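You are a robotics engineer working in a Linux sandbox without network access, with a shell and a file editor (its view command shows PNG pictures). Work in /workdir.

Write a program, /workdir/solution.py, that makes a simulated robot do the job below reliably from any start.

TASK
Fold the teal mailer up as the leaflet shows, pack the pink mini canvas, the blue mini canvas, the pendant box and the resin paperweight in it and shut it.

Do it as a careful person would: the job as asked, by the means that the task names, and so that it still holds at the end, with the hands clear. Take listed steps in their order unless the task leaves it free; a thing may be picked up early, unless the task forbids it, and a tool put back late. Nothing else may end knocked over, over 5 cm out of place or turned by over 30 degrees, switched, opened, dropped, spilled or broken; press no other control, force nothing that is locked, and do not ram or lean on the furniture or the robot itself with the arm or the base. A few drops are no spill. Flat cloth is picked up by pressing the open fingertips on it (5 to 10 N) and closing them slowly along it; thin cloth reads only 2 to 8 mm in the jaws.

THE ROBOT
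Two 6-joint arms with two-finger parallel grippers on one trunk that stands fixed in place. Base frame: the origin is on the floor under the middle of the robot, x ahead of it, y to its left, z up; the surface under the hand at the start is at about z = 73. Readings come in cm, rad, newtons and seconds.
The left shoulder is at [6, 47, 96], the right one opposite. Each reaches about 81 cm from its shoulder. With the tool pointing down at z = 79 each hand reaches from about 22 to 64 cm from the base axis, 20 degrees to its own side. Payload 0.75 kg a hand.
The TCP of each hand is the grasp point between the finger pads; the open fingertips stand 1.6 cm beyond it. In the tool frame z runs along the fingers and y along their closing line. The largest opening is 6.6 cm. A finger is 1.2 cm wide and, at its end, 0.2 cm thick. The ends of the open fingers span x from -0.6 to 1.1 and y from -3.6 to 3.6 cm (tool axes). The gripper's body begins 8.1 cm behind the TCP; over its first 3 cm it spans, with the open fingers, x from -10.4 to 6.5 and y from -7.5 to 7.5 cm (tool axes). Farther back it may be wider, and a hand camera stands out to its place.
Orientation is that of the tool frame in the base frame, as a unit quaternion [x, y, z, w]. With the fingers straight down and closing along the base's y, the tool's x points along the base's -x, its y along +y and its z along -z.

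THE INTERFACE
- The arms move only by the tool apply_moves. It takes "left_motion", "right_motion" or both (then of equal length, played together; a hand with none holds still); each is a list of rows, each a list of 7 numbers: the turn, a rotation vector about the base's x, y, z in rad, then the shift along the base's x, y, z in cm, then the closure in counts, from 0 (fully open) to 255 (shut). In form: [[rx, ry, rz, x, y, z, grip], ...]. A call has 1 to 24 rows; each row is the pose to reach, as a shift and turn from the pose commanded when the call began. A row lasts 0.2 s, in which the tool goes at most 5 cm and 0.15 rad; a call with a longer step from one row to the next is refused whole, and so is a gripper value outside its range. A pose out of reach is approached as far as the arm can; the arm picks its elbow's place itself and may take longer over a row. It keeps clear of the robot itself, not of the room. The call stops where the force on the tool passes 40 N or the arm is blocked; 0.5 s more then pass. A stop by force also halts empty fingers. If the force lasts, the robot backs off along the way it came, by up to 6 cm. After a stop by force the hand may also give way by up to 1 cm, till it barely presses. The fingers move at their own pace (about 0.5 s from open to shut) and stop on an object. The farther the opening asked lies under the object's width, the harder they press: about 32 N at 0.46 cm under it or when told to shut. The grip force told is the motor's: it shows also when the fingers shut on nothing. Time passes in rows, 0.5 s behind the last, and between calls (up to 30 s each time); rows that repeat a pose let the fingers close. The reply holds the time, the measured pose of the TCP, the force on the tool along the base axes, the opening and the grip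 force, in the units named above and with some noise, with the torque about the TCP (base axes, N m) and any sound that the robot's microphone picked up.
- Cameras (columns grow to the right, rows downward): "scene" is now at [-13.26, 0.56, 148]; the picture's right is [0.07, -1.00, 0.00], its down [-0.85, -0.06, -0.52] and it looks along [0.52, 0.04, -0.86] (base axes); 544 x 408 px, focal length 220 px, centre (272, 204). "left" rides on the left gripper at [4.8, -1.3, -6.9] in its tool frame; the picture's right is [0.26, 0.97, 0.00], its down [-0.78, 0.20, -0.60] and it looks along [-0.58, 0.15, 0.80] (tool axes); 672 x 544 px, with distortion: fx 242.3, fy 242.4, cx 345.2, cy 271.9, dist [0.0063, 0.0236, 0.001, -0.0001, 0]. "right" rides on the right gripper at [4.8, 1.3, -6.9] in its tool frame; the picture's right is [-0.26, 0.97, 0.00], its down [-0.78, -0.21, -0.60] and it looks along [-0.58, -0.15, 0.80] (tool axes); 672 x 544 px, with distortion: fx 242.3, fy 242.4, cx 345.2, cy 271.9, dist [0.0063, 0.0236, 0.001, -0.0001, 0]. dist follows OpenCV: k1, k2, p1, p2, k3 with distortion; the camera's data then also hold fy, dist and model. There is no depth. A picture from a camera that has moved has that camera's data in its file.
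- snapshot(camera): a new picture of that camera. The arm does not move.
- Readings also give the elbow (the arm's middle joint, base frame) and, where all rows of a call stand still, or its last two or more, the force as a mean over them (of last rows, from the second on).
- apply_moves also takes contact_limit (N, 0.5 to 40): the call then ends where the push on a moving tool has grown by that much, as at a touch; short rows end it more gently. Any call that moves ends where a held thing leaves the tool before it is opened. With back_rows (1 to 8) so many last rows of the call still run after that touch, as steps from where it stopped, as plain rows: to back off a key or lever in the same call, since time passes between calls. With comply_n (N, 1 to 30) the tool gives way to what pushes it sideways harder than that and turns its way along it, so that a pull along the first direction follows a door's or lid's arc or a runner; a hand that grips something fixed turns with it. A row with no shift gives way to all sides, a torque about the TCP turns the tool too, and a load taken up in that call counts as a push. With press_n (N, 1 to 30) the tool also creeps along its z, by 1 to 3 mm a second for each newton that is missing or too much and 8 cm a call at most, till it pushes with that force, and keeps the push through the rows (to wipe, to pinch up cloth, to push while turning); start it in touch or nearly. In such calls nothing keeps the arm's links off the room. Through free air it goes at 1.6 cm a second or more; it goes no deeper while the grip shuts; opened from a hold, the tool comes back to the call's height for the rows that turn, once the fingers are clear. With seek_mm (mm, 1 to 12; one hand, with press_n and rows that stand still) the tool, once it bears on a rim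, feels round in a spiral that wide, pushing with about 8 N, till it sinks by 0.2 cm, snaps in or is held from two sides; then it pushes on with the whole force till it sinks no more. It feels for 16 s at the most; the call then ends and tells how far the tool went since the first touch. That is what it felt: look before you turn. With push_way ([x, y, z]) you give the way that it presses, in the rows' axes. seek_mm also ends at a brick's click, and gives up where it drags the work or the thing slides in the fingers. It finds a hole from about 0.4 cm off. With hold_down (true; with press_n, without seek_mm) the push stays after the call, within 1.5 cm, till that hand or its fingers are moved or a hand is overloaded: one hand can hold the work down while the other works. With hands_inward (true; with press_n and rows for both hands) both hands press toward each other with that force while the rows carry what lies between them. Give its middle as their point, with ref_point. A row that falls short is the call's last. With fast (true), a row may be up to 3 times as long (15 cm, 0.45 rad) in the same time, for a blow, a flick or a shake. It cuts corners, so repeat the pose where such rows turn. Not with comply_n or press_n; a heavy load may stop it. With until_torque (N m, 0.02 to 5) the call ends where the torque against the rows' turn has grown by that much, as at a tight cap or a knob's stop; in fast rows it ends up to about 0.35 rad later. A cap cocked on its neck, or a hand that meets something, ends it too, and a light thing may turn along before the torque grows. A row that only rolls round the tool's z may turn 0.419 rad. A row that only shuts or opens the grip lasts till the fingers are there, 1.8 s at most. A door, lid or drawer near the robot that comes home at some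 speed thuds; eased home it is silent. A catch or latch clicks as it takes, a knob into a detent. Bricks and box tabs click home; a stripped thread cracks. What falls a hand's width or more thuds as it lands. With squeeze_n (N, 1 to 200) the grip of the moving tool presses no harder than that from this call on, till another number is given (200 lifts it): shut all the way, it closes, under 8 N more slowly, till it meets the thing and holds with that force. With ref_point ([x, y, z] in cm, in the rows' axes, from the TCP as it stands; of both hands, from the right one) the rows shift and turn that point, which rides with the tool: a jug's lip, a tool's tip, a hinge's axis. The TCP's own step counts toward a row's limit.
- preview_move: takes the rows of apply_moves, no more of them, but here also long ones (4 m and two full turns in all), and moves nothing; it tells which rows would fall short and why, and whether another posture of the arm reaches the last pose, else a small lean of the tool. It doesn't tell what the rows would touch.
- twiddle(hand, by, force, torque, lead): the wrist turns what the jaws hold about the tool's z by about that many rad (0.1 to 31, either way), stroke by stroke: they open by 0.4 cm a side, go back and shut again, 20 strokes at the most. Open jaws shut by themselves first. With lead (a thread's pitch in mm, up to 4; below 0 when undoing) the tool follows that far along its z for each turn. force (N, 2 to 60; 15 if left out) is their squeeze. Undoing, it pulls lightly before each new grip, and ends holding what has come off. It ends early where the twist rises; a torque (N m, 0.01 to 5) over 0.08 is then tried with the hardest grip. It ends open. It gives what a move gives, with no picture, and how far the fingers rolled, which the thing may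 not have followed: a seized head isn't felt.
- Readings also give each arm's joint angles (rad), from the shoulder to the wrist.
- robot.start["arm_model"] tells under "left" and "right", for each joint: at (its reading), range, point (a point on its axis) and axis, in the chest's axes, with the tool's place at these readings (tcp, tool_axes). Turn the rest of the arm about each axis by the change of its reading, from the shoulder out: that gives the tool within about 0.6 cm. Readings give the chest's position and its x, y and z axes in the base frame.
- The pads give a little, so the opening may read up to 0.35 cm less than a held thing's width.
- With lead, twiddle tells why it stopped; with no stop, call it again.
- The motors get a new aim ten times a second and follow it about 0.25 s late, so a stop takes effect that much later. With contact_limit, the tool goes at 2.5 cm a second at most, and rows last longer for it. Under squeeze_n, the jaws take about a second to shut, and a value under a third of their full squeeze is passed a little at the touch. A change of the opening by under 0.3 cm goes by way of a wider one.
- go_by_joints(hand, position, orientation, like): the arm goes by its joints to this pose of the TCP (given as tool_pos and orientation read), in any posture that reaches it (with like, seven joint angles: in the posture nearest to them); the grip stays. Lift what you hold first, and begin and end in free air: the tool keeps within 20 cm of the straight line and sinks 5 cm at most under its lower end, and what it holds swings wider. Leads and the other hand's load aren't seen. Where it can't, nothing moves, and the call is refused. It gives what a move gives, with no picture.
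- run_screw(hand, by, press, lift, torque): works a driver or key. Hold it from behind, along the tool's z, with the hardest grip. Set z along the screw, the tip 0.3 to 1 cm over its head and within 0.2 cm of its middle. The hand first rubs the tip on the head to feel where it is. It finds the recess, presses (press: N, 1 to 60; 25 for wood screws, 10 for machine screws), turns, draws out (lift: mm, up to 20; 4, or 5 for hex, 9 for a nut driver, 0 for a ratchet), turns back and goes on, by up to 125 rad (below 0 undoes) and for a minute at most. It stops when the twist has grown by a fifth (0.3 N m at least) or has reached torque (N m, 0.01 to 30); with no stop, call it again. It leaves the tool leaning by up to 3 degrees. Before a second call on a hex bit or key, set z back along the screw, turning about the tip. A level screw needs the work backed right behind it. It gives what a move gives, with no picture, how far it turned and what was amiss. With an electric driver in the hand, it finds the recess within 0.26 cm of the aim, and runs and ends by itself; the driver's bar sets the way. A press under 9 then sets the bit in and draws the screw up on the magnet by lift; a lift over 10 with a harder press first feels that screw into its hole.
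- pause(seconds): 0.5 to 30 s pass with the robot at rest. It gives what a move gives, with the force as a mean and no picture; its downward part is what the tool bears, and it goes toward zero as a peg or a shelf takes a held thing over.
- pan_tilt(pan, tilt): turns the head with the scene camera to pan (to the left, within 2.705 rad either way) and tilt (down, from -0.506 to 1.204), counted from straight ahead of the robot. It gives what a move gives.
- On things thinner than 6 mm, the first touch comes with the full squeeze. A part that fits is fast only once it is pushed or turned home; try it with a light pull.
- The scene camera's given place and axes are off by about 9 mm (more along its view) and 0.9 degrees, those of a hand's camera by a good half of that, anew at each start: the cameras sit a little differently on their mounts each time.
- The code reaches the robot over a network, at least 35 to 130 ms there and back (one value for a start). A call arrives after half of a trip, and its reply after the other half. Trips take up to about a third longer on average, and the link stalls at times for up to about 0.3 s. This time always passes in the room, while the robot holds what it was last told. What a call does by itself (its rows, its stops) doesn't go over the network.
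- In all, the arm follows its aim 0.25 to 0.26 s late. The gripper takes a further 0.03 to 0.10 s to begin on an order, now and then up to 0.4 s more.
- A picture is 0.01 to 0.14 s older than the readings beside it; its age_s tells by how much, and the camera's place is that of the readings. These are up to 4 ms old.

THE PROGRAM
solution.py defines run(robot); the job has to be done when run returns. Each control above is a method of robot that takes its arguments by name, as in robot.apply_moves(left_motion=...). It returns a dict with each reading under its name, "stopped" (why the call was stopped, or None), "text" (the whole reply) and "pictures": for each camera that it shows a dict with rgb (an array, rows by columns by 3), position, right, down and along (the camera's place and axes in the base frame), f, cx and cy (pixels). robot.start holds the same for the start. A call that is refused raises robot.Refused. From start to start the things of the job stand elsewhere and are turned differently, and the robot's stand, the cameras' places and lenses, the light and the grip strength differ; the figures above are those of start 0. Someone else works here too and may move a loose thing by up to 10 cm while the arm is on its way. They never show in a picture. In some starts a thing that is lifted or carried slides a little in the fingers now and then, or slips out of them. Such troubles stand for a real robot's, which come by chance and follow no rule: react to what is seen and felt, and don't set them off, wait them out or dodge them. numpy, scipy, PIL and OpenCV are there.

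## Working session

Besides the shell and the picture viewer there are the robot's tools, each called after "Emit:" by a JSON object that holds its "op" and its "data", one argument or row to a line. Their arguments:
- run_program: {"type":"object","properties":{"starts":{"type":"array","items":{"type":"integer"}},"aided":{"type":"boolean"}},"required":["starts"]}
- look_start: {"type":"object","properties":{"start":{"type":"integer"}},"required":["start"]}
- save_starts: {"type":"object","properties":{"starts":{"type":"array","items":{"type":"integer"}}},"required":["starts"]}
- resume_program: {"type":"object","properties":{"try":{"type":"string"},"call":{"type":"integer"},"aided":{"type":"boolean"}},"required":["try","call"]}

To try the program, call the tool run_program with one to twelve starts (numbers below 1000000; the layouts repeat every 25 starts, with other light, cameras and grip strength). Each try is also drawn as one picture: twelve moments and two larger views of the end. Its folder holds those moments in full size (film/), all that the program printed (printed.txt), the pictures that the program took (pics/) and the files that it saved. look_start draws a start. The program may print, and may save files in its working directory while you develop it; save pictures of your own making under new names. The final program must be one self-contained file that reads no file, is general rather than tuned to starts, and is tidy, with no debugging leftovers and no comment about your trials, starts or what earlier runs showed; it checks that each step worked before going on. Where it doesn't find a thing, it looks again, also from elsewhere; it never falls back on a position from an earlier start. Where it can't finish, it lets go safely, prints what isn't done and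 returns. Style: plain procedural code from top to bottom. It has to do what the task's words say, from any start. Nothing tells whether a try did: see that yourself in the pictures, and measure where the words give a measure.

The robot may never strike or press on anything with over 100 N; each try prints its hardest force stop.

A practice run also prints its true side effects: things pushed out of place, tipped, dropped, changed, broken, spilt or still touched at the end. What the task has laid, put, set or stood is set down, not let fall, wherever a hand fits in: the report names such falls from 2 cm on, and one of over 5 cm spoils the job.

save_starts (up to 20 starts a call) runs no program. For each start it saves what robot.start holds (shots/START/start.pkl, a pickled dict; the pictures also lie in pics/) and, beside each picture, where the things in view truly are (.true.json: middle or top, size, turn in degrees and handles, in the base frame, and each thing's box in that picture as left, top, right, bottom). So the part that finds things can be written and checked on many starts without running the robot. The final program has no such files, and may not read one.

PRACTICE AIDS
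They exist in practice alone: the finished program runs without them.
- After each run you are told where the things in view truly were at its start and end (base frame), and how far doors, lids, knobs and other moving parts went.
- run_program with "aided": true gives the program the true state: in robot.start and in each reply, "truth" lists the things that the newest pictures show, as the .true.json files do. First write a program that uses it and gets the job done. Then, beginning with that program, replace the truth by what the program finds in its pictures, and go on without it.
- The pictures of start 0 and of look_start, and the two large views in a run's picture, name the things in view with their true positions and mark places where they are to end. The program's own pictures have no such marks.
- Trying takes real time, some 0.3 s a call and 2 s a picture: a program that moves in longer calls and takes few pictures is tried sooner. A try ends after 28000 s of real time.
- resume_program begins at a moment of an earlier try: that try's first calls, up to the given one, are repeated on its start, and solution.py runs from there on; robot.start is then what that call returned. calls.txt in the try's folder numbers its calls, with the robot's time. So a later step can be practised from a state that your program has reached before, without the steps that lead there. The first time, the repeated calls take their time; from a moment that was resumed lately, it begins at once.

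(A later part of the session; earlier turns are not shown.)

```bash
cd /workdir/dev; cat p_ops.py
```

```text
# ---------------------------------------------------------------- sliding the flat blank
HUB = (38.5, 39.0)


def pressing(force):
    return {'press_n': force, 'push_way': [0, 0, -1], 'touching': True}


def press_down(hand, T, force, **options):
    """Sets the fingertips down at a pose and presses."""
    move(hand, shifted(T, UP * 1.2))
    settle(hand, shifted(T, UP * 1.2), 0.15)
    move(hand, shifted(T, UP * 0.1), step=1)
    return move(hand, *[aim_of(hand)] * 5, **pressing(force), **options)


def lift_off(hand, by=5, grip=None, **options):
    move(hand, shifted(aim_of(hand), UP * 1.2), touching=True, grip=grip, **options)
    rebase(hand)
    move(hand, shifted(aim_of(hand), UP * by))


def middle_of(M):
    """The point about which the flat blank turns in the least room, and its yaw."""
    return np.array([*(M @ [0, 5, 0, 1])[:2], yaw_of(M)])


def ride(stops):
    """Mailer poses, a small step apart, through stops of its middle and yaw."""
    way = []
    for a, b in zip(stops, stops[1:]):
        a, b = np.array(a), np.array(b)
        count = int(max(np.linalg.norm(b[:2] - a[:2]) / 2.5, abs(b[2] - a[2]) / 6)) + 1
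        way += [flat_pose(*(a + (b - a) * i / count)) @ pose(np.eye(3), [0, -5, 0]) for i in range(1, count + 1)]
    return way


def drag(spots, shift, turn):
    """Presses the open fingertips on one of these spots of the flat blank and drags it. The fingers slip, so they go farther than it should."""
    def stroke(spot, s):
        start = middle_of(S['mailer'])
        way = [S['mailer']] + ride([start, start + [*(1.15 * shift), turn]])
        turns = [turn_about(UP, turn * f) @ frame(-UP, [0, s, 0]) for f in np.linspace(-0.3, 0.7, len(way))]
        return [M @ pose(R, [*spot, CARD] - R @ tip_of()) for M, R in zip(way, turns)]

    def cost(choice):
        way = stroke(*choice)
        return strain('left', way[::3] + way[-1:]) + max(0, 33 - min(T[0, 3] for T in way)) + 0.02 * np.linalg.norm(choice[0])

    choice = min([(spot, s) for spot in spots for s in (1, -1)], key=cost)
    before = S['mailer']
    travel('left', shifted(stroke(*choice)[0], UP * 7), grip=0)
    if not see_mailer() or apart(before, S['mailer']) > 3 or true_pose('left')[2, 3] > TABLE + 12:
        return
    way = stroke(*choice)
    press_down('left', way[0], 7)
    sunk = aim_of('left')[2, 3] - way[0][2, 3]
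    move('left', *[shifted(T, UP * sunk) for T in way[1:]], step=2.6, turn=0.14, led=False, **pressing(7))
    lift_off('left')
    find_mailer()


def bring_blank():
    """Drags the flat blank to where it can be turned, and turns it till its front crease points roughly along the arm."""
    for _ in range(12):
        x, y, yaw = middle_of(S['mailer'])
        shift = np.array(HUB) - (x, y)
        turn = min((wrap(goal - yaw) for goal in (-22, 183)), key=abs)
        if np.linalg.norm(shift) > (4 if abs(turn) > 22 else 6):
            drag([(0, 0), (0, 8), (0, 16), (7, 0), (-7, 0), (14, 0), (-14, 0), (0, -7)], shift, 0)
        elif abs(turn) > 22:
            drag([(12.2 * a, 5.9 * b) for a in (1, -1) for b in (1, -1)], shift, np.clip(turn, -60, 60))
        else:
            return True
    return False


# ---------------------------------------------------------------- bending flaps
# A hinge is a point on a crease and the way the flat flap points from it, in the mailer frame.
FRONT = (np.array([-2.4, -5.9, 0]), np.array([0, -1.0, 0]))
NOTCH = (np.array([0, -5.9, 0]), FRONT[1])
EAR = (np.array([9.5, 8.3, 0]), np.array([1.0, 0, 0]))


def angle_of(name):
    return S['angles'].get(name, 0.0)


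def outward(side):
    return np.array([1.0 if side == 'R' else -1.0, 0, 0])


def stepwise(stops, size=8):
    """Points between the stops, a small step apart."""
    stops = np.array(stops, float)
    return [a + (b - a) * f for a, b in zip(stops, stops[1:]) for f in np.linspace(0, 1, int(np.abs(b - a).max() / size) + 2)[1:]]


def rolled(out, s, roll):
    """The tool's turn with the fingers across a crease, leaning inward by roll; the finger s is the outer one."""
    return frame(-UP * cosine(roll) + out * sine(roll), s * (out * cosine(roll) + UP * sine(roll)))


def on_flap(hinge, s, angle, radius=2.9):
    """The tool's pose with the fingers along a flap that stands at this angle, and their tips this far from the crease."""
    crease, out = hinge
    return at(crease + UP * CARD / 2 + radius * (out * cosine(angle) + UP * sine(angle)), rolled(out, s, angle - 90), tip_of())


def better_way_round(way_of):
    """Which of the left hand's two ways round suits a way; way_of gives the poses for each."""
    return min((1, -1), key=lambda s: strain('left', way_of(s)))


def lift_edge(hinge, name, depth):
    """Raises a flat flap: one fingertip presses behind its crease, the other catches its edge, and the hand rolls over.
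    Tells whether a finger then fits under it."""
    crease, out = hinge
    spot = crease - out * min(6.35 - depth, 1.45)
    s = better_way_round(lambda s: [at(spot + UP * 4, rolled(out, s, r), tip_of(-s)) for r in (0, 42, -50)])

    def over(height, roll=-2.6):
        return at(spot + UP * height, rolled(out, s, roll), tip_of(-s))

    if not come_to(lambda: [over(4), over(0, 42)], {name: 8}):
        return False
    if angle_of(name) > 15:
        return True
    held = 0
    if press_down('left', over(0.2), 13, led=False):
        move('left', aim_of('left'), aim_of('left'), grip=counts(depth - 0.7), squeeze_n=11, led=False, **pressing(13))
        tip = tip_of(-s, S['now']['left_grip_width'])
        pivot = (np.linalg.inv(S['mailer']) @ aim_of('left') @ [*tip, 1])[:3]
        for roll in (2, 4.5, 7, 10, 14, 19, 26, 34, 42):
            pivot[2] = (np.linalg.inv(S['mailer']) @ aim_of('left') @ [*tip, 1])[2]
            move('left', at(pivot - out * 0.06 * (roll + 2.6), rolled(out, s, roll), tip), turn=0.06, led=False, **pressing(13))
            if S['now']['left_grip_force'] < 3:
                break
            held = roll
    S['angles'][name] = max(angle_of(name), 0.68 * held - 7)
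    lift_off('left', 4, grip=0, squeeze_n=200)
    move('left', over(7, 0))
    return see_mailer({name: 14}) and held >= 26 and angle_of(name) > 11


def take_flap(hinge, name, s, then=list):
    """Pinches a raised flap; then gives the poses that are to follow. Tells whether the hand holds it."""
    crease, out = hinge
    angle = max(angle_of(name), 52)

    def scoop(reach, height, roll=-58, opening=6.6):
        return at(crease + out * reach + UP * height, rolled(out, s, roll), tip_of(s, opening))

    if angle_of(name) < 42:
        if not come_to(lambda: [scoop(8, 3), scoop(2.6, 0.5), on_flap(hinge, s, 90), *then()], {name: 6}):
            return False
        move('left', scoop(6.5, 0.5))
        settle('left', scoop(6.5, 0.5))
        move('left', scoop(2.6, 0.5), step=1.5)
        play({'left': [(scoop(2.6 - 0.3 * f, 0.5 + 2 * f, -58 + 13 * f, 6.6 * (1 - f)), int(255 * f)) for f in np.linspace(0.1, 1, 8)]},
             touching=True, squeeze_n=200)
        angle = 45
        move('left', *[on_flap(hinge, s, angle)] * 3, grip=255, touching=True)
    else:
        if not come_to(lambda: [on_flap(hinge, s, angle, 8.5), on_flap(hinge, s, angle), *then()], {}, counts(4.5)):
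            return False
        move('left', on_flap(hinge, s, angle, 7), on_flap(hinge, s, angle))
        pinch('left', on_flap(hinge, s, angle))
    if has_card('left'):
        S['angles'][name] = angle
        return True
    unpinch('left', 6.6)
    move('left', on_flap(hinge, s, max(angle, 52), 9))
    see_mailer({name: 30})
    return False


def bend(hinge, name, s, to):
    """Turns the held flap about its crease. Tells whether the hand still has it."""
    way = [on_flap(hinge, s, a) for a, in stepwise([[angle_of(name)], [to]])]
    S['angles'][name] = to
    return move('left', *way, touching=True, turn=0.09) and has_card('left')


def leave_flap(hinge, name, s, rest):
    """Eases the held flap back to where it will rest, and lets go."""
    bend(hinge, name, s, rest)
    unpinch('left', 4.5)
    move('left', on_flap(hinge, s, rest, 9))


# ---------------------------------------------------------------- carrying the mailer by its front wall
def carry_way(goal, by):
    """The mailer's poses on its way to a goal, turning by so many degrees. It swings out to turn, away from the things on the table."""
    if angle_of('back') < 40:
        a, b = middle_of(S['mailer']), middle_of(goal)
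        b[2] = a[2] + by
        return ride([a, *([(*HUB, a[2]), (*HUB, b[2])] if abs(by) > 40 else []), b])
    start = np.array([*S['mailer'][:2, 3], yaw_of(S['mailer'])])
    end = np.array([*goal[:2, 3], start[2] + by])
    count = int(max(np.linalg.norm((end - start)[:2]) / 2.5, abs(by) / 6)) + 1
    swing_out = np.array([0, max(0, 31 - (start[1] + end[1]) / 2) * min(1, abs(by) / 90), 0])
    return [flat_pose(*(start + (end - start) * f + swing_out * sine(180 * f))) for f in np.linspace(0, 1, count + 1)[1:]]


def carried(s, goal, by):
    """The hand's poses that slide the mailer to a goal, turning it by about so many degrees."""
    grasp = np.linalg.inv(S['mailer']) @ on_flap(FRONT, s, max(angle_of('front'), 80))
    return [M @ grasp for M in carry_way(goal, by + wrap(yaw_of(goal) - yaw_of(S['mailer']) - by))]


def slide(s, goal, by):
    """Slides the mailer by the held front wall."""
    grasp = np.linalg.inv(S['mailer']) @ on_flap(FRONT, s, max(angle_of('front'), 80))
    move('left', *carried(s, goal, by), touching=True)
    S['mailer'] = level(true_pose('left') @ np.linalg.inv(grasp))
    S['angles']['front'] = max(angle_of('front'), 80)


def leave_front(s):
    """Lets go of the front wall. While the side walls do not hold it yet, it is first stood upright."""
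    if angle_of('outerR') < 80:
        bend(FRONT, 'front', s, 94)
    leave_flap(FRONT, 'front', s, 87)
    S['angles']['front'] = 84 if angle_of('outerR') < 80 else 87


def carry(goal):
    """Slides the mailer toward a goal: all the way, or half of it if the arm cannot turn it so far in one go."""
    def cost(choice):
        way = carried(*choice)
        return strain('left', [on_flap(FRONT, choice[0], 84, 8.5)] + way[::3] + way[-1:]) + abs(choice[2]) / 400

    by = wrap(yaw_of(goal) - yaw_of(S['mailer']))
    turns = [by] + [by - 360 * np.sign(by)] * int(abs(by) > 150)
    choice = min([(s, goal, turn) for s in (1, -1) for turn in turns], key=cost)
    if cost(choice) > 1.8 and abs(by) > 60:
        choice = min([(s, flat_pose(42, 36, yaw_of(S['mailer']) + turn / 2), turn / 2) for s in (1, -1) for turn in turns], key=cost)
    if take_flap(FRONT, 'front', choice[0], lambda: carried(*choice)[::3]):
        slide(*choice)
        leave_front(choice[0])
        see_mailer()


def station(x, y, yaw, near=3):
    """Brings the mailer to a place. Tells whether it then stands there."""
    for tries in range(5):
        if apart(S['mailer'], flat_pose(x, y, yaw)) < near + 0.5 * tries:
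            return True
        carry(flat_pose(x, y, yaw))
    return False


# ---------------------------------------------------------------- the front and back walls and their ears
BACK_STATION = (48, 45, 87)


def fold_front():
    """Lifts the front wall's edge, bends the wall far over till the crease has set, and slides the blank on by it."""
    for _ in range(12):
        if angle_of('front') > 11 or (bring_blank() and lift_edge(NOTCH, 'front', 4.9)):
            break
    else:
        return False
    goal = flat_pose(*BACK_STATION)
    by = wrap(yaw_of(goal) - yaw_of(S['mailer']))

    def onward(s):
        return [on_flap(FRONT, s, a) for a in (147, 84)] + carried(s, goal, by)[::3]

    s = better_way_round(lambda s: [on_flap(FRONT, s, a) for a in (32, 90)] + onward(s))
    if not take_flap(FRONT, 'front', s, lambda: onward(s)[:2]):
        return False
    bend(FRONT, 'front', s, 147)
    wait(24)
    held = bend(FRONT, 'front', s, 84)
    if held:
        slide(s, goal, by)
    leave_front(s)
    return see_mailer({'front': 6 if held else 60}) and held and angle_of('front') > 70


def wall_of(ear):
    return 'front' if ear[0] == 'f' else 'back'


def on_ear(ear, s, slant, wall, angle, back=0.0):
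    """The tool's pose on an ear, for these angles of its wall and itself. The fingers come over its top edge, or slanted from its tip."""
    sx, sy = outward(ear[-1])[0], 1 if ear[0] == 'b' else -1
    turns, shifts = fold({wall_of(ear): wall, ear: angle})
    k, out = NAMES.index(ear), np.array([sx * sine(slant), sy * cosine(slant), 0])
    return at(turns[k] @ (np.array([sx * 11.7, sy * 8.9, 0]) + back * out) + shifts[k], turns[k] @ frame(-out, s * UP), tip_of())


def work_ear(ear, stops, slants):
    """Pinches an ear and takes it through these angles of its wall and itself, waiting where a crease is to set.
    Tells whether both then stand."""
    wall = wall_of(ear)

    def now():
        return angle_of(wall), angle_of(ear)

    def way(s, slant):
        return [on_ear(ear, s, slant, *now(), 7)] + [on_ear(ear, s, slant, *a) for a in [now()] + stops]

    s, slant = min([(s, slant) for s in (1, -1) for slant in slants], key=lambda c: strain('left', way(*c)))
    if not come_to(lambda: way(s, slant), {ear: 6, wall: 5, 'lid': 2}, counts(4.5)):
        return False
    move('left', on_ear(ear, s, slant, *now(), 4.5), on_ear(ear, s, slant, *now()))
    held = pinch('left', on_ear(ear, s, slant, *now()))
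    for stop in stops:
        if held:
            move('left', *[shifted(on_ear(ear, s, slant, *a), UP * 0.3) for a in stepwise([now(), stop])], touching=True, turn=0.09)
            S['angles'].update({wall: stop[0], ear: stop[1]})
            held = has_card('left')
        if held and max(stop) > 120:
            wait(24 if stop[0] > 120 else 10)
    unpinch('left', 5.5)
    move('left', on_ear(ear, s, slant, *now(), 1.5), shifted(on_ear(ear, s, slant - 15 * (slant > 30), *now(), 3), 3.5 * UP))
    if held:
        S['angles'].update({wall: 76, ear: 74})
    return see_mailer({ear: 14, wall: 6, 'lid': 2} if held else {ear: 42, wall: 42}) and held and min(now()) > 52


def fold_back():
    """Raises the back wall by its right ear, and folds that ear in."""
    if angle_of('back') < 40 and angle_of('bearR') < 42:
        for _ in range(10):
            if station(*BACK_STATION, 3.5) and (angle_of('bearR') > 11 or lift_edge(EAR, 'bearR', 5.4)):
                break
        else:
            return False
        s = better_way_round(lambda s: [on_flap(EAR, s, a) for a in (32, 90, 115)])
        if not take_flap(EAR, 'bearR', s):
            return False
        bend(EAR, 'bearR', s, 110)
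        leave_flap(EAR, 'bearR', s, 55)
        see_mailer({'bearR': 14})
    stops = [(45, 25)] * (angle_of('back') < 40) + [(90, 0), (143, -18), (62, 0), (62, 142), (82, 86)]
    return station(*BACK_STATION, 5) and work_ear('bearR', stops, [50])


def fold_ear(ear):
    if ear == 'bearL':
        return station(45, 43, 92) and work_ear(ear, [(62, 0), (62, 142), (82, 86)], [50])
    return station(40, 43, 88, 4) and work_ear(ear, [(62, 0), (62, 142), (86, 86)], [0, 20, 40])
```

```bash
cd /workdir/dev; cat p_shut.py p_main.py dbg.py; cat seg.sh mk.sh
```

```text
# ---------------------------------------------------------------- the wings, the tuck flap and the lid
def on_rim(height, back=0.0, dive=19):
    """The right tool's pose with its shut fingers over the top of the right wall, reaching straight out from the shoulder."""
    point = (S['mailer'] @ [9.5, -3, 6.3 + height, 1])[:3]
    out = unit((point - S['shift']['right'] - S['chain']['right']['points'][0]) * (1, 1, 0))
    turn = frame(out * cosine(dive) - UP * sine(dive), np.cross(UP, out)) @ S['twist']['right']
    return pose(turn, point - back * out - turn @ [1.2, 0, -0.2])


def pin_down():
    """Holds the mailer down by its right wall with the right hand. Tells whether the hand bears on it."""
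    if not (travel('right', on_rim(9, 14, 55), TABLE + 14, grip=255) and move('right', on_rim(4, 6))):
        return False
    look('right', None, 0.1, 1.5)
    move('right', on_rim(2))
    settle('right', on_rim(2))
    for depth in (0.8, 1.5, 2.2):
        move('right', on_rim(-depth), step=1, touching=True)
        if true_pose('right')[2, 3] - aim_of('right')[2, 3] > 0.8:
            return True
    return False


def unpin():
    move('right', on_rim(2), touching=True)
    rebase('right')
    move('right', on_rim(4, 6), on_rim(9, 14, 55))


def on_card(name, spot, slant, s, angle, back=0.0):
    """The tool's pose with its tips at a spot of a panel that is folded by this angle. The fingers come from the blank's lid end, slanted toward its x."""
    turns, shifts = fold({**S['angles'], name: angle})
    k, out = NAMES.index(name), np.array([sine(slant), cosine(slant), 0])
    return at(turns[k] @ (np.array([*spot, 0]) + back * out) + shifts[k], turns[k] @ frame(-out, s * UP), tip_of())


def crease_flap(name, spot, slants, peak, rest, seconds):
    """Pinches a flap of the lid, bends it to the peak, holds it there and eases it back. Tells whether it was held all the way."""
    def way(s, slant):
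        start = angle_of(name)
        return [on_card(name, spot, slant, s, start, 6)] + [on_card(name, spot, slant, s, a) for a in np.linspace(start, peak, 5)]

    def bent(start, end):
        return [on_card(name, spot, slant, s, a) for a, in stepwise([[start], [end]])]

    s, slant = min([(s, slant) for s in (1, -1) for slant in slants], key=lambda c: strain('left', way(*c)))
    if not come_to(lambda: way(s, slant), {name: 6, 'lid': 4}):
        return False
    start = angle_of(name)
    move('left', on_card(name, spot, slant, s, start, 4), on_card(name, spot, slant, s, start), grip=counts(4.5))
    held = pinch('left', on_card(name, spot, slant, s, start))
    if held:
        move('left', *bent(start, peak), touching=True, turn=0.09)
        held = has_card('left') and apart(true_pose('left'), on_card(name, spot, slant, s, peak)) < 4
        wait(seconds)
        move('left', *bent(peak, rest), touching=True, turn=0.09)
        S['angles'][name] = rest
    unpinch('left')
    move('left', on_card(name, spot, slant, s, angle_of(name), 7))
    return held


def fold_wing(side):
    """Bends a wing of the lid inward while the other hand holds the mailer."""
    name, sign = 'wing' + side, outward(side)[0]
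    if not station(*((41, 27, 92) if side == 'R' else (43, 25, -88)), 2):
        return False
    done = (hold_lid('L') if side == 'R' else pin_down()) and crease_flap(name, (11.4 * sign, 18.6), [60 * sign], 147, 88, 24)
    if side == 'R':
        leave_lid()
    else:
        unpin()
    park('right')
    return see_mailer({name: 12 if done else 48, 'lid': 4}, 1.2) and done and angle_of(name) > 68


def fold_tuck():
    done = station(43, 33, -28) and crease_flap('tuck', (0, 25.7), [0, 15, -15], 112, 56, 0.5)
    return see_mailer({'tuck': 24, 'lid': 6}) and done and angle_of('tuck') > 30


def on_lid(back, lid, point, turn, tip):
    """The tool's pose that puts a tip at a point, both point and turn being given as on the flat blank and riding with the lid."""
    turns, shifts = fold({'back': back, 'lid': lid})
    k = NAMES.index('lid')
    return at(turns[k] @ point + shifts[k], turns[k] @ turn, tip)


def cupping(s, back, lid, tuck, lean):
    """The pose and grip that put one fingertip on the lid's back and the other on the tuck flap's, the hand leaning toward the lid's back."""
    tip = np.array([0, 23.15 + 3.5 * cosine(tuck) + 0.14 * sine(tuck), 3.5 * sine(tuck) - 0.14 * cosine(tuck)])
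    along, closing = np.array([0, -cosine(lean), sine(lean)]), np.array([0, sine(lean), cosine(lean)])
    opening = np.clip((tip[2] + 0.14) / closing[2] + np.interp(tuck, (70, 100), (1.2, 0)), 0, 6.6)
    return on_lid(back, lid, tip, frame(along, s * closing), tip_of(s, opening)), counts(opening)


def shut_lid():
    """Holds the tuck flap bent in with one finger while the other brings the lid down, then presses the lid home."""
    def stops():
        back, lid, tuck = angle_of('back'), angle_of('lid'), angle_of('tuck')
        return [(back, lid, tuck - 10, 25), (back, lid, 80, 30), (back, lid + 8, 108, 38), (90, max(lid + 12, 24), 109, 42), (90, 66, 109, 42), (90, 71, 106, 42)]

    def poised(s, back):
        T = cupping(s, *stops()[0])[0]
        return shifted(T, -back * T[:3, 2])

    def on_top(lid, lean, opening):
        turn = frame([0, -cosine(lean), sine(lean)], s * np.array([0, sine(lean), cosine(lean)]))
        return on_lid(90, lid, np.array([0, 19.1, -0.14]), turn, tip_of(-s, opening)), counts(opening)

    if not station(43, 34, -26, 4):
        return False
    s = better_way_round(lambda s: [cupping(s, *stop)[0] for stop in stops()])
    if not come_to(lambda: [poised(s, 5)] + [cupping(s, *stop)[0] for stop in stops()], {'tuck': 6, 'lid': 4}):
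        return False
    move('left', poised(s, 1.5), grip=cupping(s, *stops()[0])[1])
    look('left', {'tuck': 4, 'lid': 3}, 0.8)
    settle('left', poised(s, 0.3), 0.15)
    gently = {'touching': True, 'step': 1.2, 'turn': 0.07}
    if play({'left': [cupping(s, *stop) for stop in stops()[:1] + stepwise(stops(), 5)]}, **gently):
        if play({'left': [on_top(*stop) for stop in stepwise([(71, 42, 4.8), (75, 56, 4.8), (78, 70, 5.6), (81, 80, 6.6), (96, 88, 6.6)], 4)]}, **gently):
            wait(15)
    lift_off('left', 8, grip=0)
    S['angles'].update(back=90, lid=90, tuck=90)
    travel('left', at([0, -14, 13], frame([0, 1, -0.9], [s, 0, 0]), tip_of()), TABLE + 22)
    if look('left', {'lid': 4}) and angle_of('lid') > 82:
        return True
    S['angles'].update(lid=35, tuck=60)
    find_mailer({'lid': 30, 'tuck': 18})
    return False


# ---------------------------------------------------------------- the job
def job():
    """The steps in their order: what each is, and the call that does it and tells whether it worked."""
    return [('find the mailer', find_mailer),
            ('fold the front wall up', fold_front),
            ('fold the back wall up and its right ear in', fold_back),
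            ('fold the left back ear in', fold_ear, 'bearL'),
            ('fold the left front ear in', fold_ear, 'fearL'),
            ('fold the right front ear in', fold_ear, 'fearR'),
            ('raise the side walls', crease_sides),
            ('lock the right side wall', close_side, 'R'),
            ('lock the left side wall', close_side, 'L'),
            ('bend the right wing of the lid', fold_wing, 'R'),
            ('bend the left wing of the lid', fold_wing, 'L'),
            *[('pack the ' + name, pack, name) for name in THINGS],
            ('bend the tuck flap', fold_tuck),
            ('shut the lid', shut_lid)]


def clear_hands():
    """Sets down whatever a hand still holds, and takes both hands away."""
    for hand in HANDS:
        if S['grip'][hand] and S['now'][hand + '_grip_width'] > 3.5 and S['now'][hand + '_grip_force'] > 5:
            T = aim_of(hand)
            move(hand, shifted(T, UP * (TABLE + 1 - T[2, 3])), contact_limit=8)
        if S['grip'][hand]:
            unpinch(hand, 6.6)
        park(hand)


def run(robot):
    begin(robot)
    steps = job()
    try:
        park('right')
        while steps and any(steps[0][1](*steps[0][2:]) for _ in range(4)):
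            steps.pop(0)
    except robot.Refused as refusal:
        print('A move was refused:', refusal)
    clear_hands()
    print('Not done: ' + ', '.join(step[0] for step in steps) if steps else 'The mailer is folded, packed and shut.')
import pickle,time,os
np.set_printoptions(precision=2,suppress=True,linewidth=200)
TR={}
_note=note
def note(r):
    for e in r.get('truth',[]): TR[e['name']]=e
    if 'truth' in r: S['truth']=r['truth']
    if 'heard' in r.get('text',''): print('   HEARD',NC[0],[l for l in r['text'].split('\n') if 'heard' in l])
    if r.get('stopped'): print('  STOP',NC[0],str(r['stopped'])[:130])
    elif 'text' in r:
        x=[l for l in extra(r) if 'heard' not in l]
        if x: print('   TEXT',NC[0],x)
    return _note(r)
SHORT={'front wall':'front','back wall':'back','lid':'lid','tuck flap':'tuck'}
for _s,_S in (('left','L'),('right','R')):
    for _a,_b in (('front ear','fear'),('back ear','bear'),('outer wall','outer'),('wall top','top'),('inner wall','inner'),('lid wing','wing')): SHORT[_s+' '+_a]=_b+_S
def tangles(cur=True):
    return {SHORT[e['name'][12:]]:e['now'] for e in (S.get('truth',[]) if cur else TR.values()) if 'now' in e}
def fmt(d,lim=1.5): return ' '.join(f"{n}={a:.0f}" for n,a in sorted(d.items()) if abs(a)>=lim)
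def angs():
    m=TR.get('teal mailer'); s='' if m is None else f"{m['centre']} y{m['yaw']:.0f} t{m['tilt']:.0f} "
    return s+fmt(tangles())
def extra(r):
    return [l[:260] for l in r['text'].split('\n') if not any(l.startswith(k) for k in ('t:','left_','right_','chest','head','left joints','right joints','stops so','stopped in','taken'))]
def show(tag,h='left',tip=None):
    r=S['now']; tip=tip_of() if tip is None else tip
    print(f"{NC[0]} {tag} {h[0]} {where(h,tip).round(1)} F{np.array(r[h+'_ft_force']).round(0)} w{r[h+'_grip_width']:.1f} | {angs()}",*extra(r))
def true_mailer():
    m=TR['teal mailer']; S['mailer']=flat_pose(*m['centre'][:2],m['yaw'])
_look=look; NL=[0]
def look(hand,*a,**k):
    t=time.process_time(); M0=S['mailer']; A0=dict(S['angles']); g0=np.linalg.inv(M0)@true_pose(hand)@S['mount'][hand]
    ok=_look(hand,*a,**k); pic,cam,ang,n,tot,w=S['fit']; M=S['mailer']; m=TR.get('teal mailer'); ta=tangles()
    e='' if m is None else f"err {M[:2,3]-m['centre'][:2]} {wrap(yaw_of(M)-m['yaw']):.1f}"
    d=' '.join(f"{q}={v:.0f}"+(f"({ta[q]:.0f})" if q in ta else '') for q,v in ang.items() if q in ((a[0] if a else k.get('loose')) or {}))
    print(f"{NC[0]} look{NL[0]} {hand[0]} {'ok' if ok else 'FAIL'} {n}/{tot} {e} {d} tw{np.degrees(w[3:6]).round(1)} sh{w[6:].round(1)} {time.process_time()-t:.1f}s")
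    pickle.dump(dict(pic={q:v for q,v in pic.items() if q not in('white','teal','light','is_teal','grid','bright')},guess=g0,before=A0,cam=cam,angles=ang,args=(a,k),truth=tangles(False),hand=hand,ok=ok),open(f'look{NL[0]:03d}.pkl','wb')); NL[0]+=1
    if not ok and CHEAT:
        snapshot('scene'); true_mailer(); S['angles'].update(tangles()); return True
    return ok
CHEAT=False
NC=[0]
class Spy:
    def __init__(s,r): s.r=r; s.start=r.start; s.Refused=r.Refused
    def __getattr__(s,n):
        def f(**k):
            NC[0]+=1
            try: r=getattr(s.r,n)(**k)
            except s.Refused as e: print('  REFUSED',NC[0],n,str(e)[:200]); raise
            if n=='go_by_joints': print('  joints',NC[0],k['hand'],np.degrees(k['like']).round(),'->',np.degrees(r[k['hand']+'_joint angles']).round(),'t',S['now']['t'],r['t'])
            return r
        return f
def checkpoint(name):
    print('CHECKPOINT',name,NC[0],'t',S['now']['t'])
    pickle.dump(({k:v for k,v in S.items() if k not in('robot','now','fit')},NC[0],TR),open(f'cp_{name}.pkl','wb'))
def restore(robot,path):
    st,NC[0],tr=pickle.load(open(path,'rb')); S.update(st); TR.update(tr); S['robot']=Spy(robot); note(robot.start); S.setdefault('usual',dict(S['twist'])); S.setdefault('looked',{'left':joints('left')}); S.setdefault('clicks',0)
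_print=print; _log=open('log.txt','a')
def print(*a,**k): _print(*a,file=_log,flush=True)

def rep(t,tip=None,cam='left',h='left'):
    snapshot(cam); show(t,h,tip=tip)
def both(t,tip=None,side='L'):
    a={}
    if S['grip']['right']>200: snapshot('right'); a=tangles()
    snapshot('left'); a.update(tangles()); r=S['now']; m=TR['teal mailer']
    print(f"{NC[0]} {t} {where('left',corner() if tip is None else tip).round(1)} F{np.array(r['left_ft_force']).round(0)} R{np.array(r['right_ft_force']).round(0)} w{r['left_grip_width']:.2f} | {m['centre']} y{m['yaw']:.0f} t{m['tilt']:.0f}",' '.join(f'{k}={v:.1f}' for k,v in sorted(a.items()) if k in('front','back','lid') or k[-1]==side))
def thing_truth(name):
    e=TR.get({'pink canvas':'pink mini canvas','blue canvas':'blue mini canvas','paperweight':'resin paperweight'}.get(name,name))
    return None if e is None else (e['centre'][:2],e['foot_top_z'][1],e['yaw'],e['tilt'])
def lidrep(t):
    a={}
    for c in ('scene','left'): snapshot(c); a.update(tangles())
    r=S['now']; m=TR['teal mailer']
    print(f"{NC[0]} {t} F{np.array(r['left_ft_force']).round(0)} e{(S['mailer'][:3,:3].T@gap(true_pose('left'),aim_of('left'))[3:]).round(1)}{np.degrees(S['mailer'][:3,:3].T@gap(true_pose('left'),aim_of('left'))[:3]).round(0)} w{r['left_grip_width']:.2f} | {m['centre']} y{m['yaw']:.0f} t{m['tilt']:.0f}",' '.join(f'{k}={v:.1f}' for k,v in sorted(a.items()) if k in('front','back','lid','tuck','wingL','wingR')))

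import sys,traceback
T0=time.time(); LIMIT=3600
class Enough(Exception): pass
_play=play
def play(ways,*a,**k):
    if time.time()-T0>LIMIT: raise Enough()
    ok=_play(ways,*a,**k); f=sys._getframe(1); names=[]
    while f and len(names)<2:
        if f.f_code.co_name not in('move','wrapped','<genexpr>','play'): names.append(f.f_code.co_name)
        f=f.f_back
    h=list(ways)[0]; r=S['now']
    if 'mailer' in S: print(f"  {NC[0]} t{r['t']:.0f} {'<'.join(names)} {h[0]} {where(h,tip_of()).round(1)} e{apart(true_pose(h),list(ways.values())[0][-1][0]):.1f} F{np.array(r[h+'_ft_force']).round(0)} w{r[h+'_grip_width']:.2f} | {angs()}")
    return ok
STEPN={}
def _wrap(name,cp):
    f=globals()[name]
    def wrapped(*a,**k):
        tag=name+''.join('_'+x.replace(' ','') for x in a if isinstance(x,str))
        if cp:
            STEPN[tag]=STEPN.get(tag,-1)+1; checkpoint(tag+str(STEPN[tag]))
        else: print('>',NC[0],tag,*[np.round(x,1) for x in a if isinstance(x,(int,float))])
        r=f(*a,**k)
        M=S.get('mailer')
        print('##' if cp else '<',NC[0],tag,'->',r if not isinstance(r,(np.ndarray,tuple)) else 'val',f"t{S['now']['t']:.0f} wall{time.time()-T0:.0f}",'' if M is None else f"M{M[:2,3]} {yaw_of(M):.0f}",fmt(S['angles']) if cp else '')
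        if cp: print('## true',fmt(tangles(False)))
        return r
    globals()[name]=wrapped
for _n in 'fold_front fold_back fold_ear crease_sides close_side fold_wing pack fold_tuck shut_lid'.split(): _wrap(_n,True)
for _n in 'find_mailer drag lift_edge take_flap carry station come_to work_ear hold_lid pin_down crease_flap take_thing stow'.split(): _wrap(_n,False)
_see_thing=see_thing
def see_thing(name):
    T,pic=_see_thing(name); print('   scene',name,None if T is None else (T[:3,3],round(yaw_of(T))),'true',thing_truth(name)); return T,pic
_look_at_thing=look_at_thing
def look_at_thing(hand,name,near):
    T=_look_at_thing(hand,name,near); print('   thing',hand,name,None if T is None else (T[:3,3],round(yaw_of(T))),'true',thing_truth(name)); return T
_choose_hold=choose_hold
def choose_hold(name,T):
    c=_choose_hold(name,T); print('   choice',c); return c
def go_on(first=0,last=99,tries=2):
    steps=job()[first:last]
    try:
        while steps and any(steps[0][1](*steps[0][2:]) for _ in range(tries)): steps.pop(0)
        print('### END',len(steps),'left',[s[0] for s in steps[:1]],'t',S['now']['t'])
        if not steps and last==99: clear_hands(); snapshot('scene'); print('### FINAL',angs())
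    except Exception: print('### CRASH',traceback.format_exc())
def run(robot):
    begin(Spy(robot)); note(robot.start); park('right'); go_on()
#!/bin/bash
# seg.sh RUN CHECKPOINT [width] [grep -v]: the log from a checkpoint to the end of that step
awk -v c="CHECKPOINT $2 " 'index($0,c)==1{p=1} p{print} p&&/^## true/{exit}' /workdir/runs/$1/log.txt | grep -v -E "${4:-^$}" | sed -E 's/, 73\.[0-9]\]/]/; s/\. / /g; s/\.\]/]/g; s/  +/ /g; s/\[ /[/g; s/(bear|fear|inner|outer|top|wing)([LR])=/\1\2/g; s/(back|front|lid|tuck)=/\1/g' | cut -c1-${3:-200}
#!/bin/bash
cd /workdir/dev; cat p_head.py p_model.py p_see.py p_finger.py p_arm.py p_move.py p_look.py p_ops.py p_side.py p_item.py p_pack.py p_shut.py p_main.py dbg.py "$@" > ../solution.py; python3 -m py_compile ../solution.py; date
```

```bash
cd /workdir/runs; ../dev/seg.sh 084_start16 shut_lid0 220
```

```text
CHECKPOINT shut_lid0 552 t 1116.9
> 552 station 43 34 -26 4
< 552 station -> True t1117 wall1775 M[43.69 34.64] -28 
> 552 come_to
 553 t1121 travel<come_to l [0.1 9.3 23.2] e0.7 F[-4 -2 3] w6.59 | [43.6, 35.1] y-28 t0 back85 bearR90 fearR90 innerL97 innerR99 topR80 tuck50 wingL80 wingR85
554 look73 l ok 137/154 err [-0.17 0.19] -0.1 lid-1(1) tuck49(50) tw[-0.4 0 -0.4] sh[0 -0 0.1] 0.1s
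< 554 come_to -> True t1121 wall1779 M[43.43 35.29] -28 
 555 t1122 shut_lid<go_on l [0 7.7 20.7] e0.1 F[20 2 -1] w3.67 | [43.6, 35.1] y-28 t0 back85 bearL90 front87 innerL97 outerL90 topR80 tuck50 wingL80 wingR85
556 look74 l ok 108/126 err [-0.18 0.33] -0.2 lid-0(1) tuck49(50) tw[-0.5 0.1 -0.2] sh[0 -0 0.2] 0.1s
 557 t1124 settle<shut_lid l [-0 7 19.7] e0.1 F[19 2 -1] w3.67 | [43.6, 35.1] y-28 t0 back85 bearL90 front87 innerL97 outerL90 topR80 tuck50 wingL80 wingR85
 559 t1135 shut_lid<go_on l [0.4 -2.2 9.4] e2.3 F[-6 8 27] w5.21 | [43.2, 34.5] y-28 t0 back91 bearL90 front87 innerL85 lid43 outerL90 topR80 tuck114 wingL87 wingR88
 STOP 560 stopped in row 14 (left hand): the force on the tool passed its limit at 49 N (the readings are from after the stop); the commande
 560 t1138 shut_lid<go_on l [1 -2.7 10.6] e6.3 F[-4 1 4] w6.59 | [43.3, 33.2] y-27 t0 back91 bearL90 front87 innerL86 lid32 outerL90 topR80 tuck103 wingL84 wingR85
 561 t1139 lift_off<shut_lid l [0.9 -2.8 11.5] e0.4 F[-1 -0 -9] w6.59 | [43.0, 32.9] y-27 t0 back91 bearL90 front87 innerL86 lid26 outerL90 topR80 tuck94 wingL84 wingR85
 562 t1140 lift_off<shut_lid l [1.1 -2.9 19.5] e0.2 F[1 0 -8] w6.59 | [42.9, 32.8] y-27 t0 back91 bearL90 front87 innerL86 lid19 outerL90 topR80 tuck64 wingL84 wingR85
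 563 t1145 travel<shut_lid l [-0.1 -13.7 13.3] e0.6 F[1 -3 4] w6.59 | [42.9, 32.8] y-27 t0 back91 bearL90 front87 innerL86 lid19 outerL90 topR80 tuck64 wingL84 wingR85
564 look75 l ok 99/112 err [0.01 -0.09] -1.2 lid90(19) tw[-1.8 -0.8 0.4] sh[0 0.1 -0.1] 0.1s
## 564 shut_lid -> True t1145 wall1826 M[42.91 32.71] -28 back90 bearL90 bearR90 fearL90 fearR90 front87 innerL98 innerR98 lid90 outerL90 outerR90 topL82 topR82 tuck90 wingL100 wingR86
## true back91 bearL90 bearR90 fearL90 fearR90 front87 innerL86 innerR100 lid19 outerL90 outerR90 topL94 topR80 tuck64 wingL84 wingR85
```

```bash
cd /workdir/runs/084_start16; ls film | tail -15; cd ../../dev; cat lk.py; python3 lk.py 1 084_start16:74 084_start16:75; grep -n "wing" ../runs/084_start16/log.txt | grep -E "look|##" | cut -c1-220 | tail -30
```

```text
00_0s.png
01_29s.png
02_71s.png
03_115s.png
04_187s.png
05_317s.png
06_451s.png
07_720s.png
08_854s.png
09_962s.png
10_1087s.png
11_1153s.png
import sys
from v import *
ims=[]
for f in sys.argv[2:]:
    r,n=f.split(':'); d=pickle.load(open(glob.glob(f'/workdir/runs/{r}*/look{int(n):03d}.pkl')[0],'rb'))
    ims.append(draw(d['pic'],d['cam'],d['angles'],float(sys.argv[1]),True))
tile(ims,2 if len(ims)!=3 and len(ims)<5 else 3)
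439:333 look48 l ok 153/181 err [-0.3 -0.2] -1.1 lid=2(1) wingR=-1(-1) tw[ 0.5  1.  -0.5] sh[ 0.1  0.  -0.1] 0.1s
451:345 look49 l ok 87/132 err [-0.13 -0.03] -0.6 lid=1(0) wingR=86(85) tw[ 0.7 -0.3  0.8] sh[-0.   0.   0.1] 1.1s
452:## 345 fold_wing_R -> True t773 wall1237 M[40.17 26.97] 93 back=83 bearL=90 bearR=90 fearL=90 fearR=90 front=87 innerL=98 innerR=98 outerL=90 outerR=90 topL=82 topR=82 wingR=86
453:## true back=84 bearL=90 bearR=90 fearL=90 fearR=90 front=86 innerL=97 innerR=99 outerL=90 outerR=90 topL=82 topR=80 wingR=85
487:367 look53 l ok 129/204 err [-0.59 -0.7 ] -1.2 lid=1(0) wingL=0(-0) tw[-0.3 -1.1 -0.7] sh[ 0.   0.  -0.1] 1.0s
501:381 look54 l ok 53/73 err [-0.5  -0.02] -3.9 wingL=100(81) lid=-2(-1) tw[ 2.1  2.4 -0. ] sh[ 0.   0.  -0.2] 0.3s
502:## 381 fold_wing_L -> True t868 wall1389 M[42.1  24.08] -85 back=83 bearL=90 bearR=90 fearL=90 fearR=90 front=87 innerL=98 innerR=98 lid=-2 outerL=90 outerR=90 topL=82 topR=82 wingL=100 wingR=86
503:## true back=84 bearL=90 bearR=90 fearL=90 fearR=90 front=87 innerL=97 innerR=99 outerL=90 outerR=90 topL=82 topR=80 wingL=81 wingR=85
550:## 414 pack_pinkcanvas -> True t910 wall1457 M[43.94 36.3 ] -64 back=86 bearL=90 bearR=90 fearL=90 fearR=90 front=87 innerL=98 innerR=98 outerL=90 outerR=90 topL=82 topR=82 wingL=100 wingR=86
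551:## true back=84 bearL=90 bearR=90 fearL=90 fearR=90 front=87 innerL=97 innerR=99 outerL=90 outerR=90 topL=82 topR=80 wingL=81 wingR=85
599:## 454 pack_bluecanvas -> True t973 wall1551 M[44.06 36.43] -64 back=85 bearL=90 bearR=90 fearL=90 fearR=90 front=87 innerL=98 innerR=98 lid=-3 outerL=90 outerR=90 topL=82 topR=82 wingL=100 wingR=86
600:## true back=84 bearL=90 bearR=90 fearL=90 fearR=90 front=87 innerL=97 innerR=99 outerL=90 outerR=90 topL=82 topR=80 wingL=81 wingR=85
652:## 493 pack_pendantbox -> True t1028 wall1641 M[44.02 36.24] -63 back=87 bearL=90 bearR=90 fearL=90 fearR=90 front=87 innerL=98 innerR=98 lid=-3 outerL=90 outerR=90 topL=82 topR=82 wingL=100 wingR=86
653:## true back=84 bearL=90 bearR=90 fearL=90 fearR=90 front=87 innerL=97 innerR=99 outerL=90 outerR=90 topL=82 topR=80 wingL=81 wingR=85
700:## 530 pack_paperweight -> True t1081 wall1712 M[44.1  36.43] -64 back=86 bearL=90 bearR=90 fearL=90 fearR=90 front=87 innerL=98 innerR=98 lid=-4 outerL=90 outerR=90 topL=82 topR=82 wingL=100 wingR=86
701:## true back=84 bearL=90 bearR=90 fearL=90 fearR=90 front=87 innerL=97 innerR=99 outerL=90 outerR=90 topL=82 topR=80 wingL=81 wingR=85
735:## 552 fold_tuck -> True t1117 wall1775 M[43.69 34.64] -28 back=86 bearL=90 bearR=90 fearL=90 fearR=90 front=87 innerL=98 innerR=98 lid=-2 outerL=90 outerR=90 topL=82 topR=82 tuck=52 wingL=100 wingR=86
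736:## true back=85 bearL=90 bearR=90 fearL=90 fearR=90 front=87 innerL=97 innerR=99 outerL=90 outerR=90 topL=82 topR=80 tuck=50 wingL=80 wingR=85
754:## 564 shut_lid -> True t1145 wall1826 M[42.91 32.71] -28 back=90 bearL=90 bearR=90 fearL=90 fearR=90 front=87 innerL=98 innerR=98 lid=90 outerL=90 outerR=90 topL=82 topR=82 tuck=90 wingL=100 wingR=86
755:## true back=91 bearL=90 bearR=90 fearL=90 fearR=90 front=87 innerL=86 innerR=100 lid=19 outerL=90 outerR=90 topL=94 topR=80 tuck=64 wingL=84 wingR=85
758:### FINAL [44.8, 42.0, 73.1] y-51 t0 back=91 fearL=90 front=87 innerL=86 lid=15 outerL=90 topL=94 tuck=55 wingL=84 wingR=85
```

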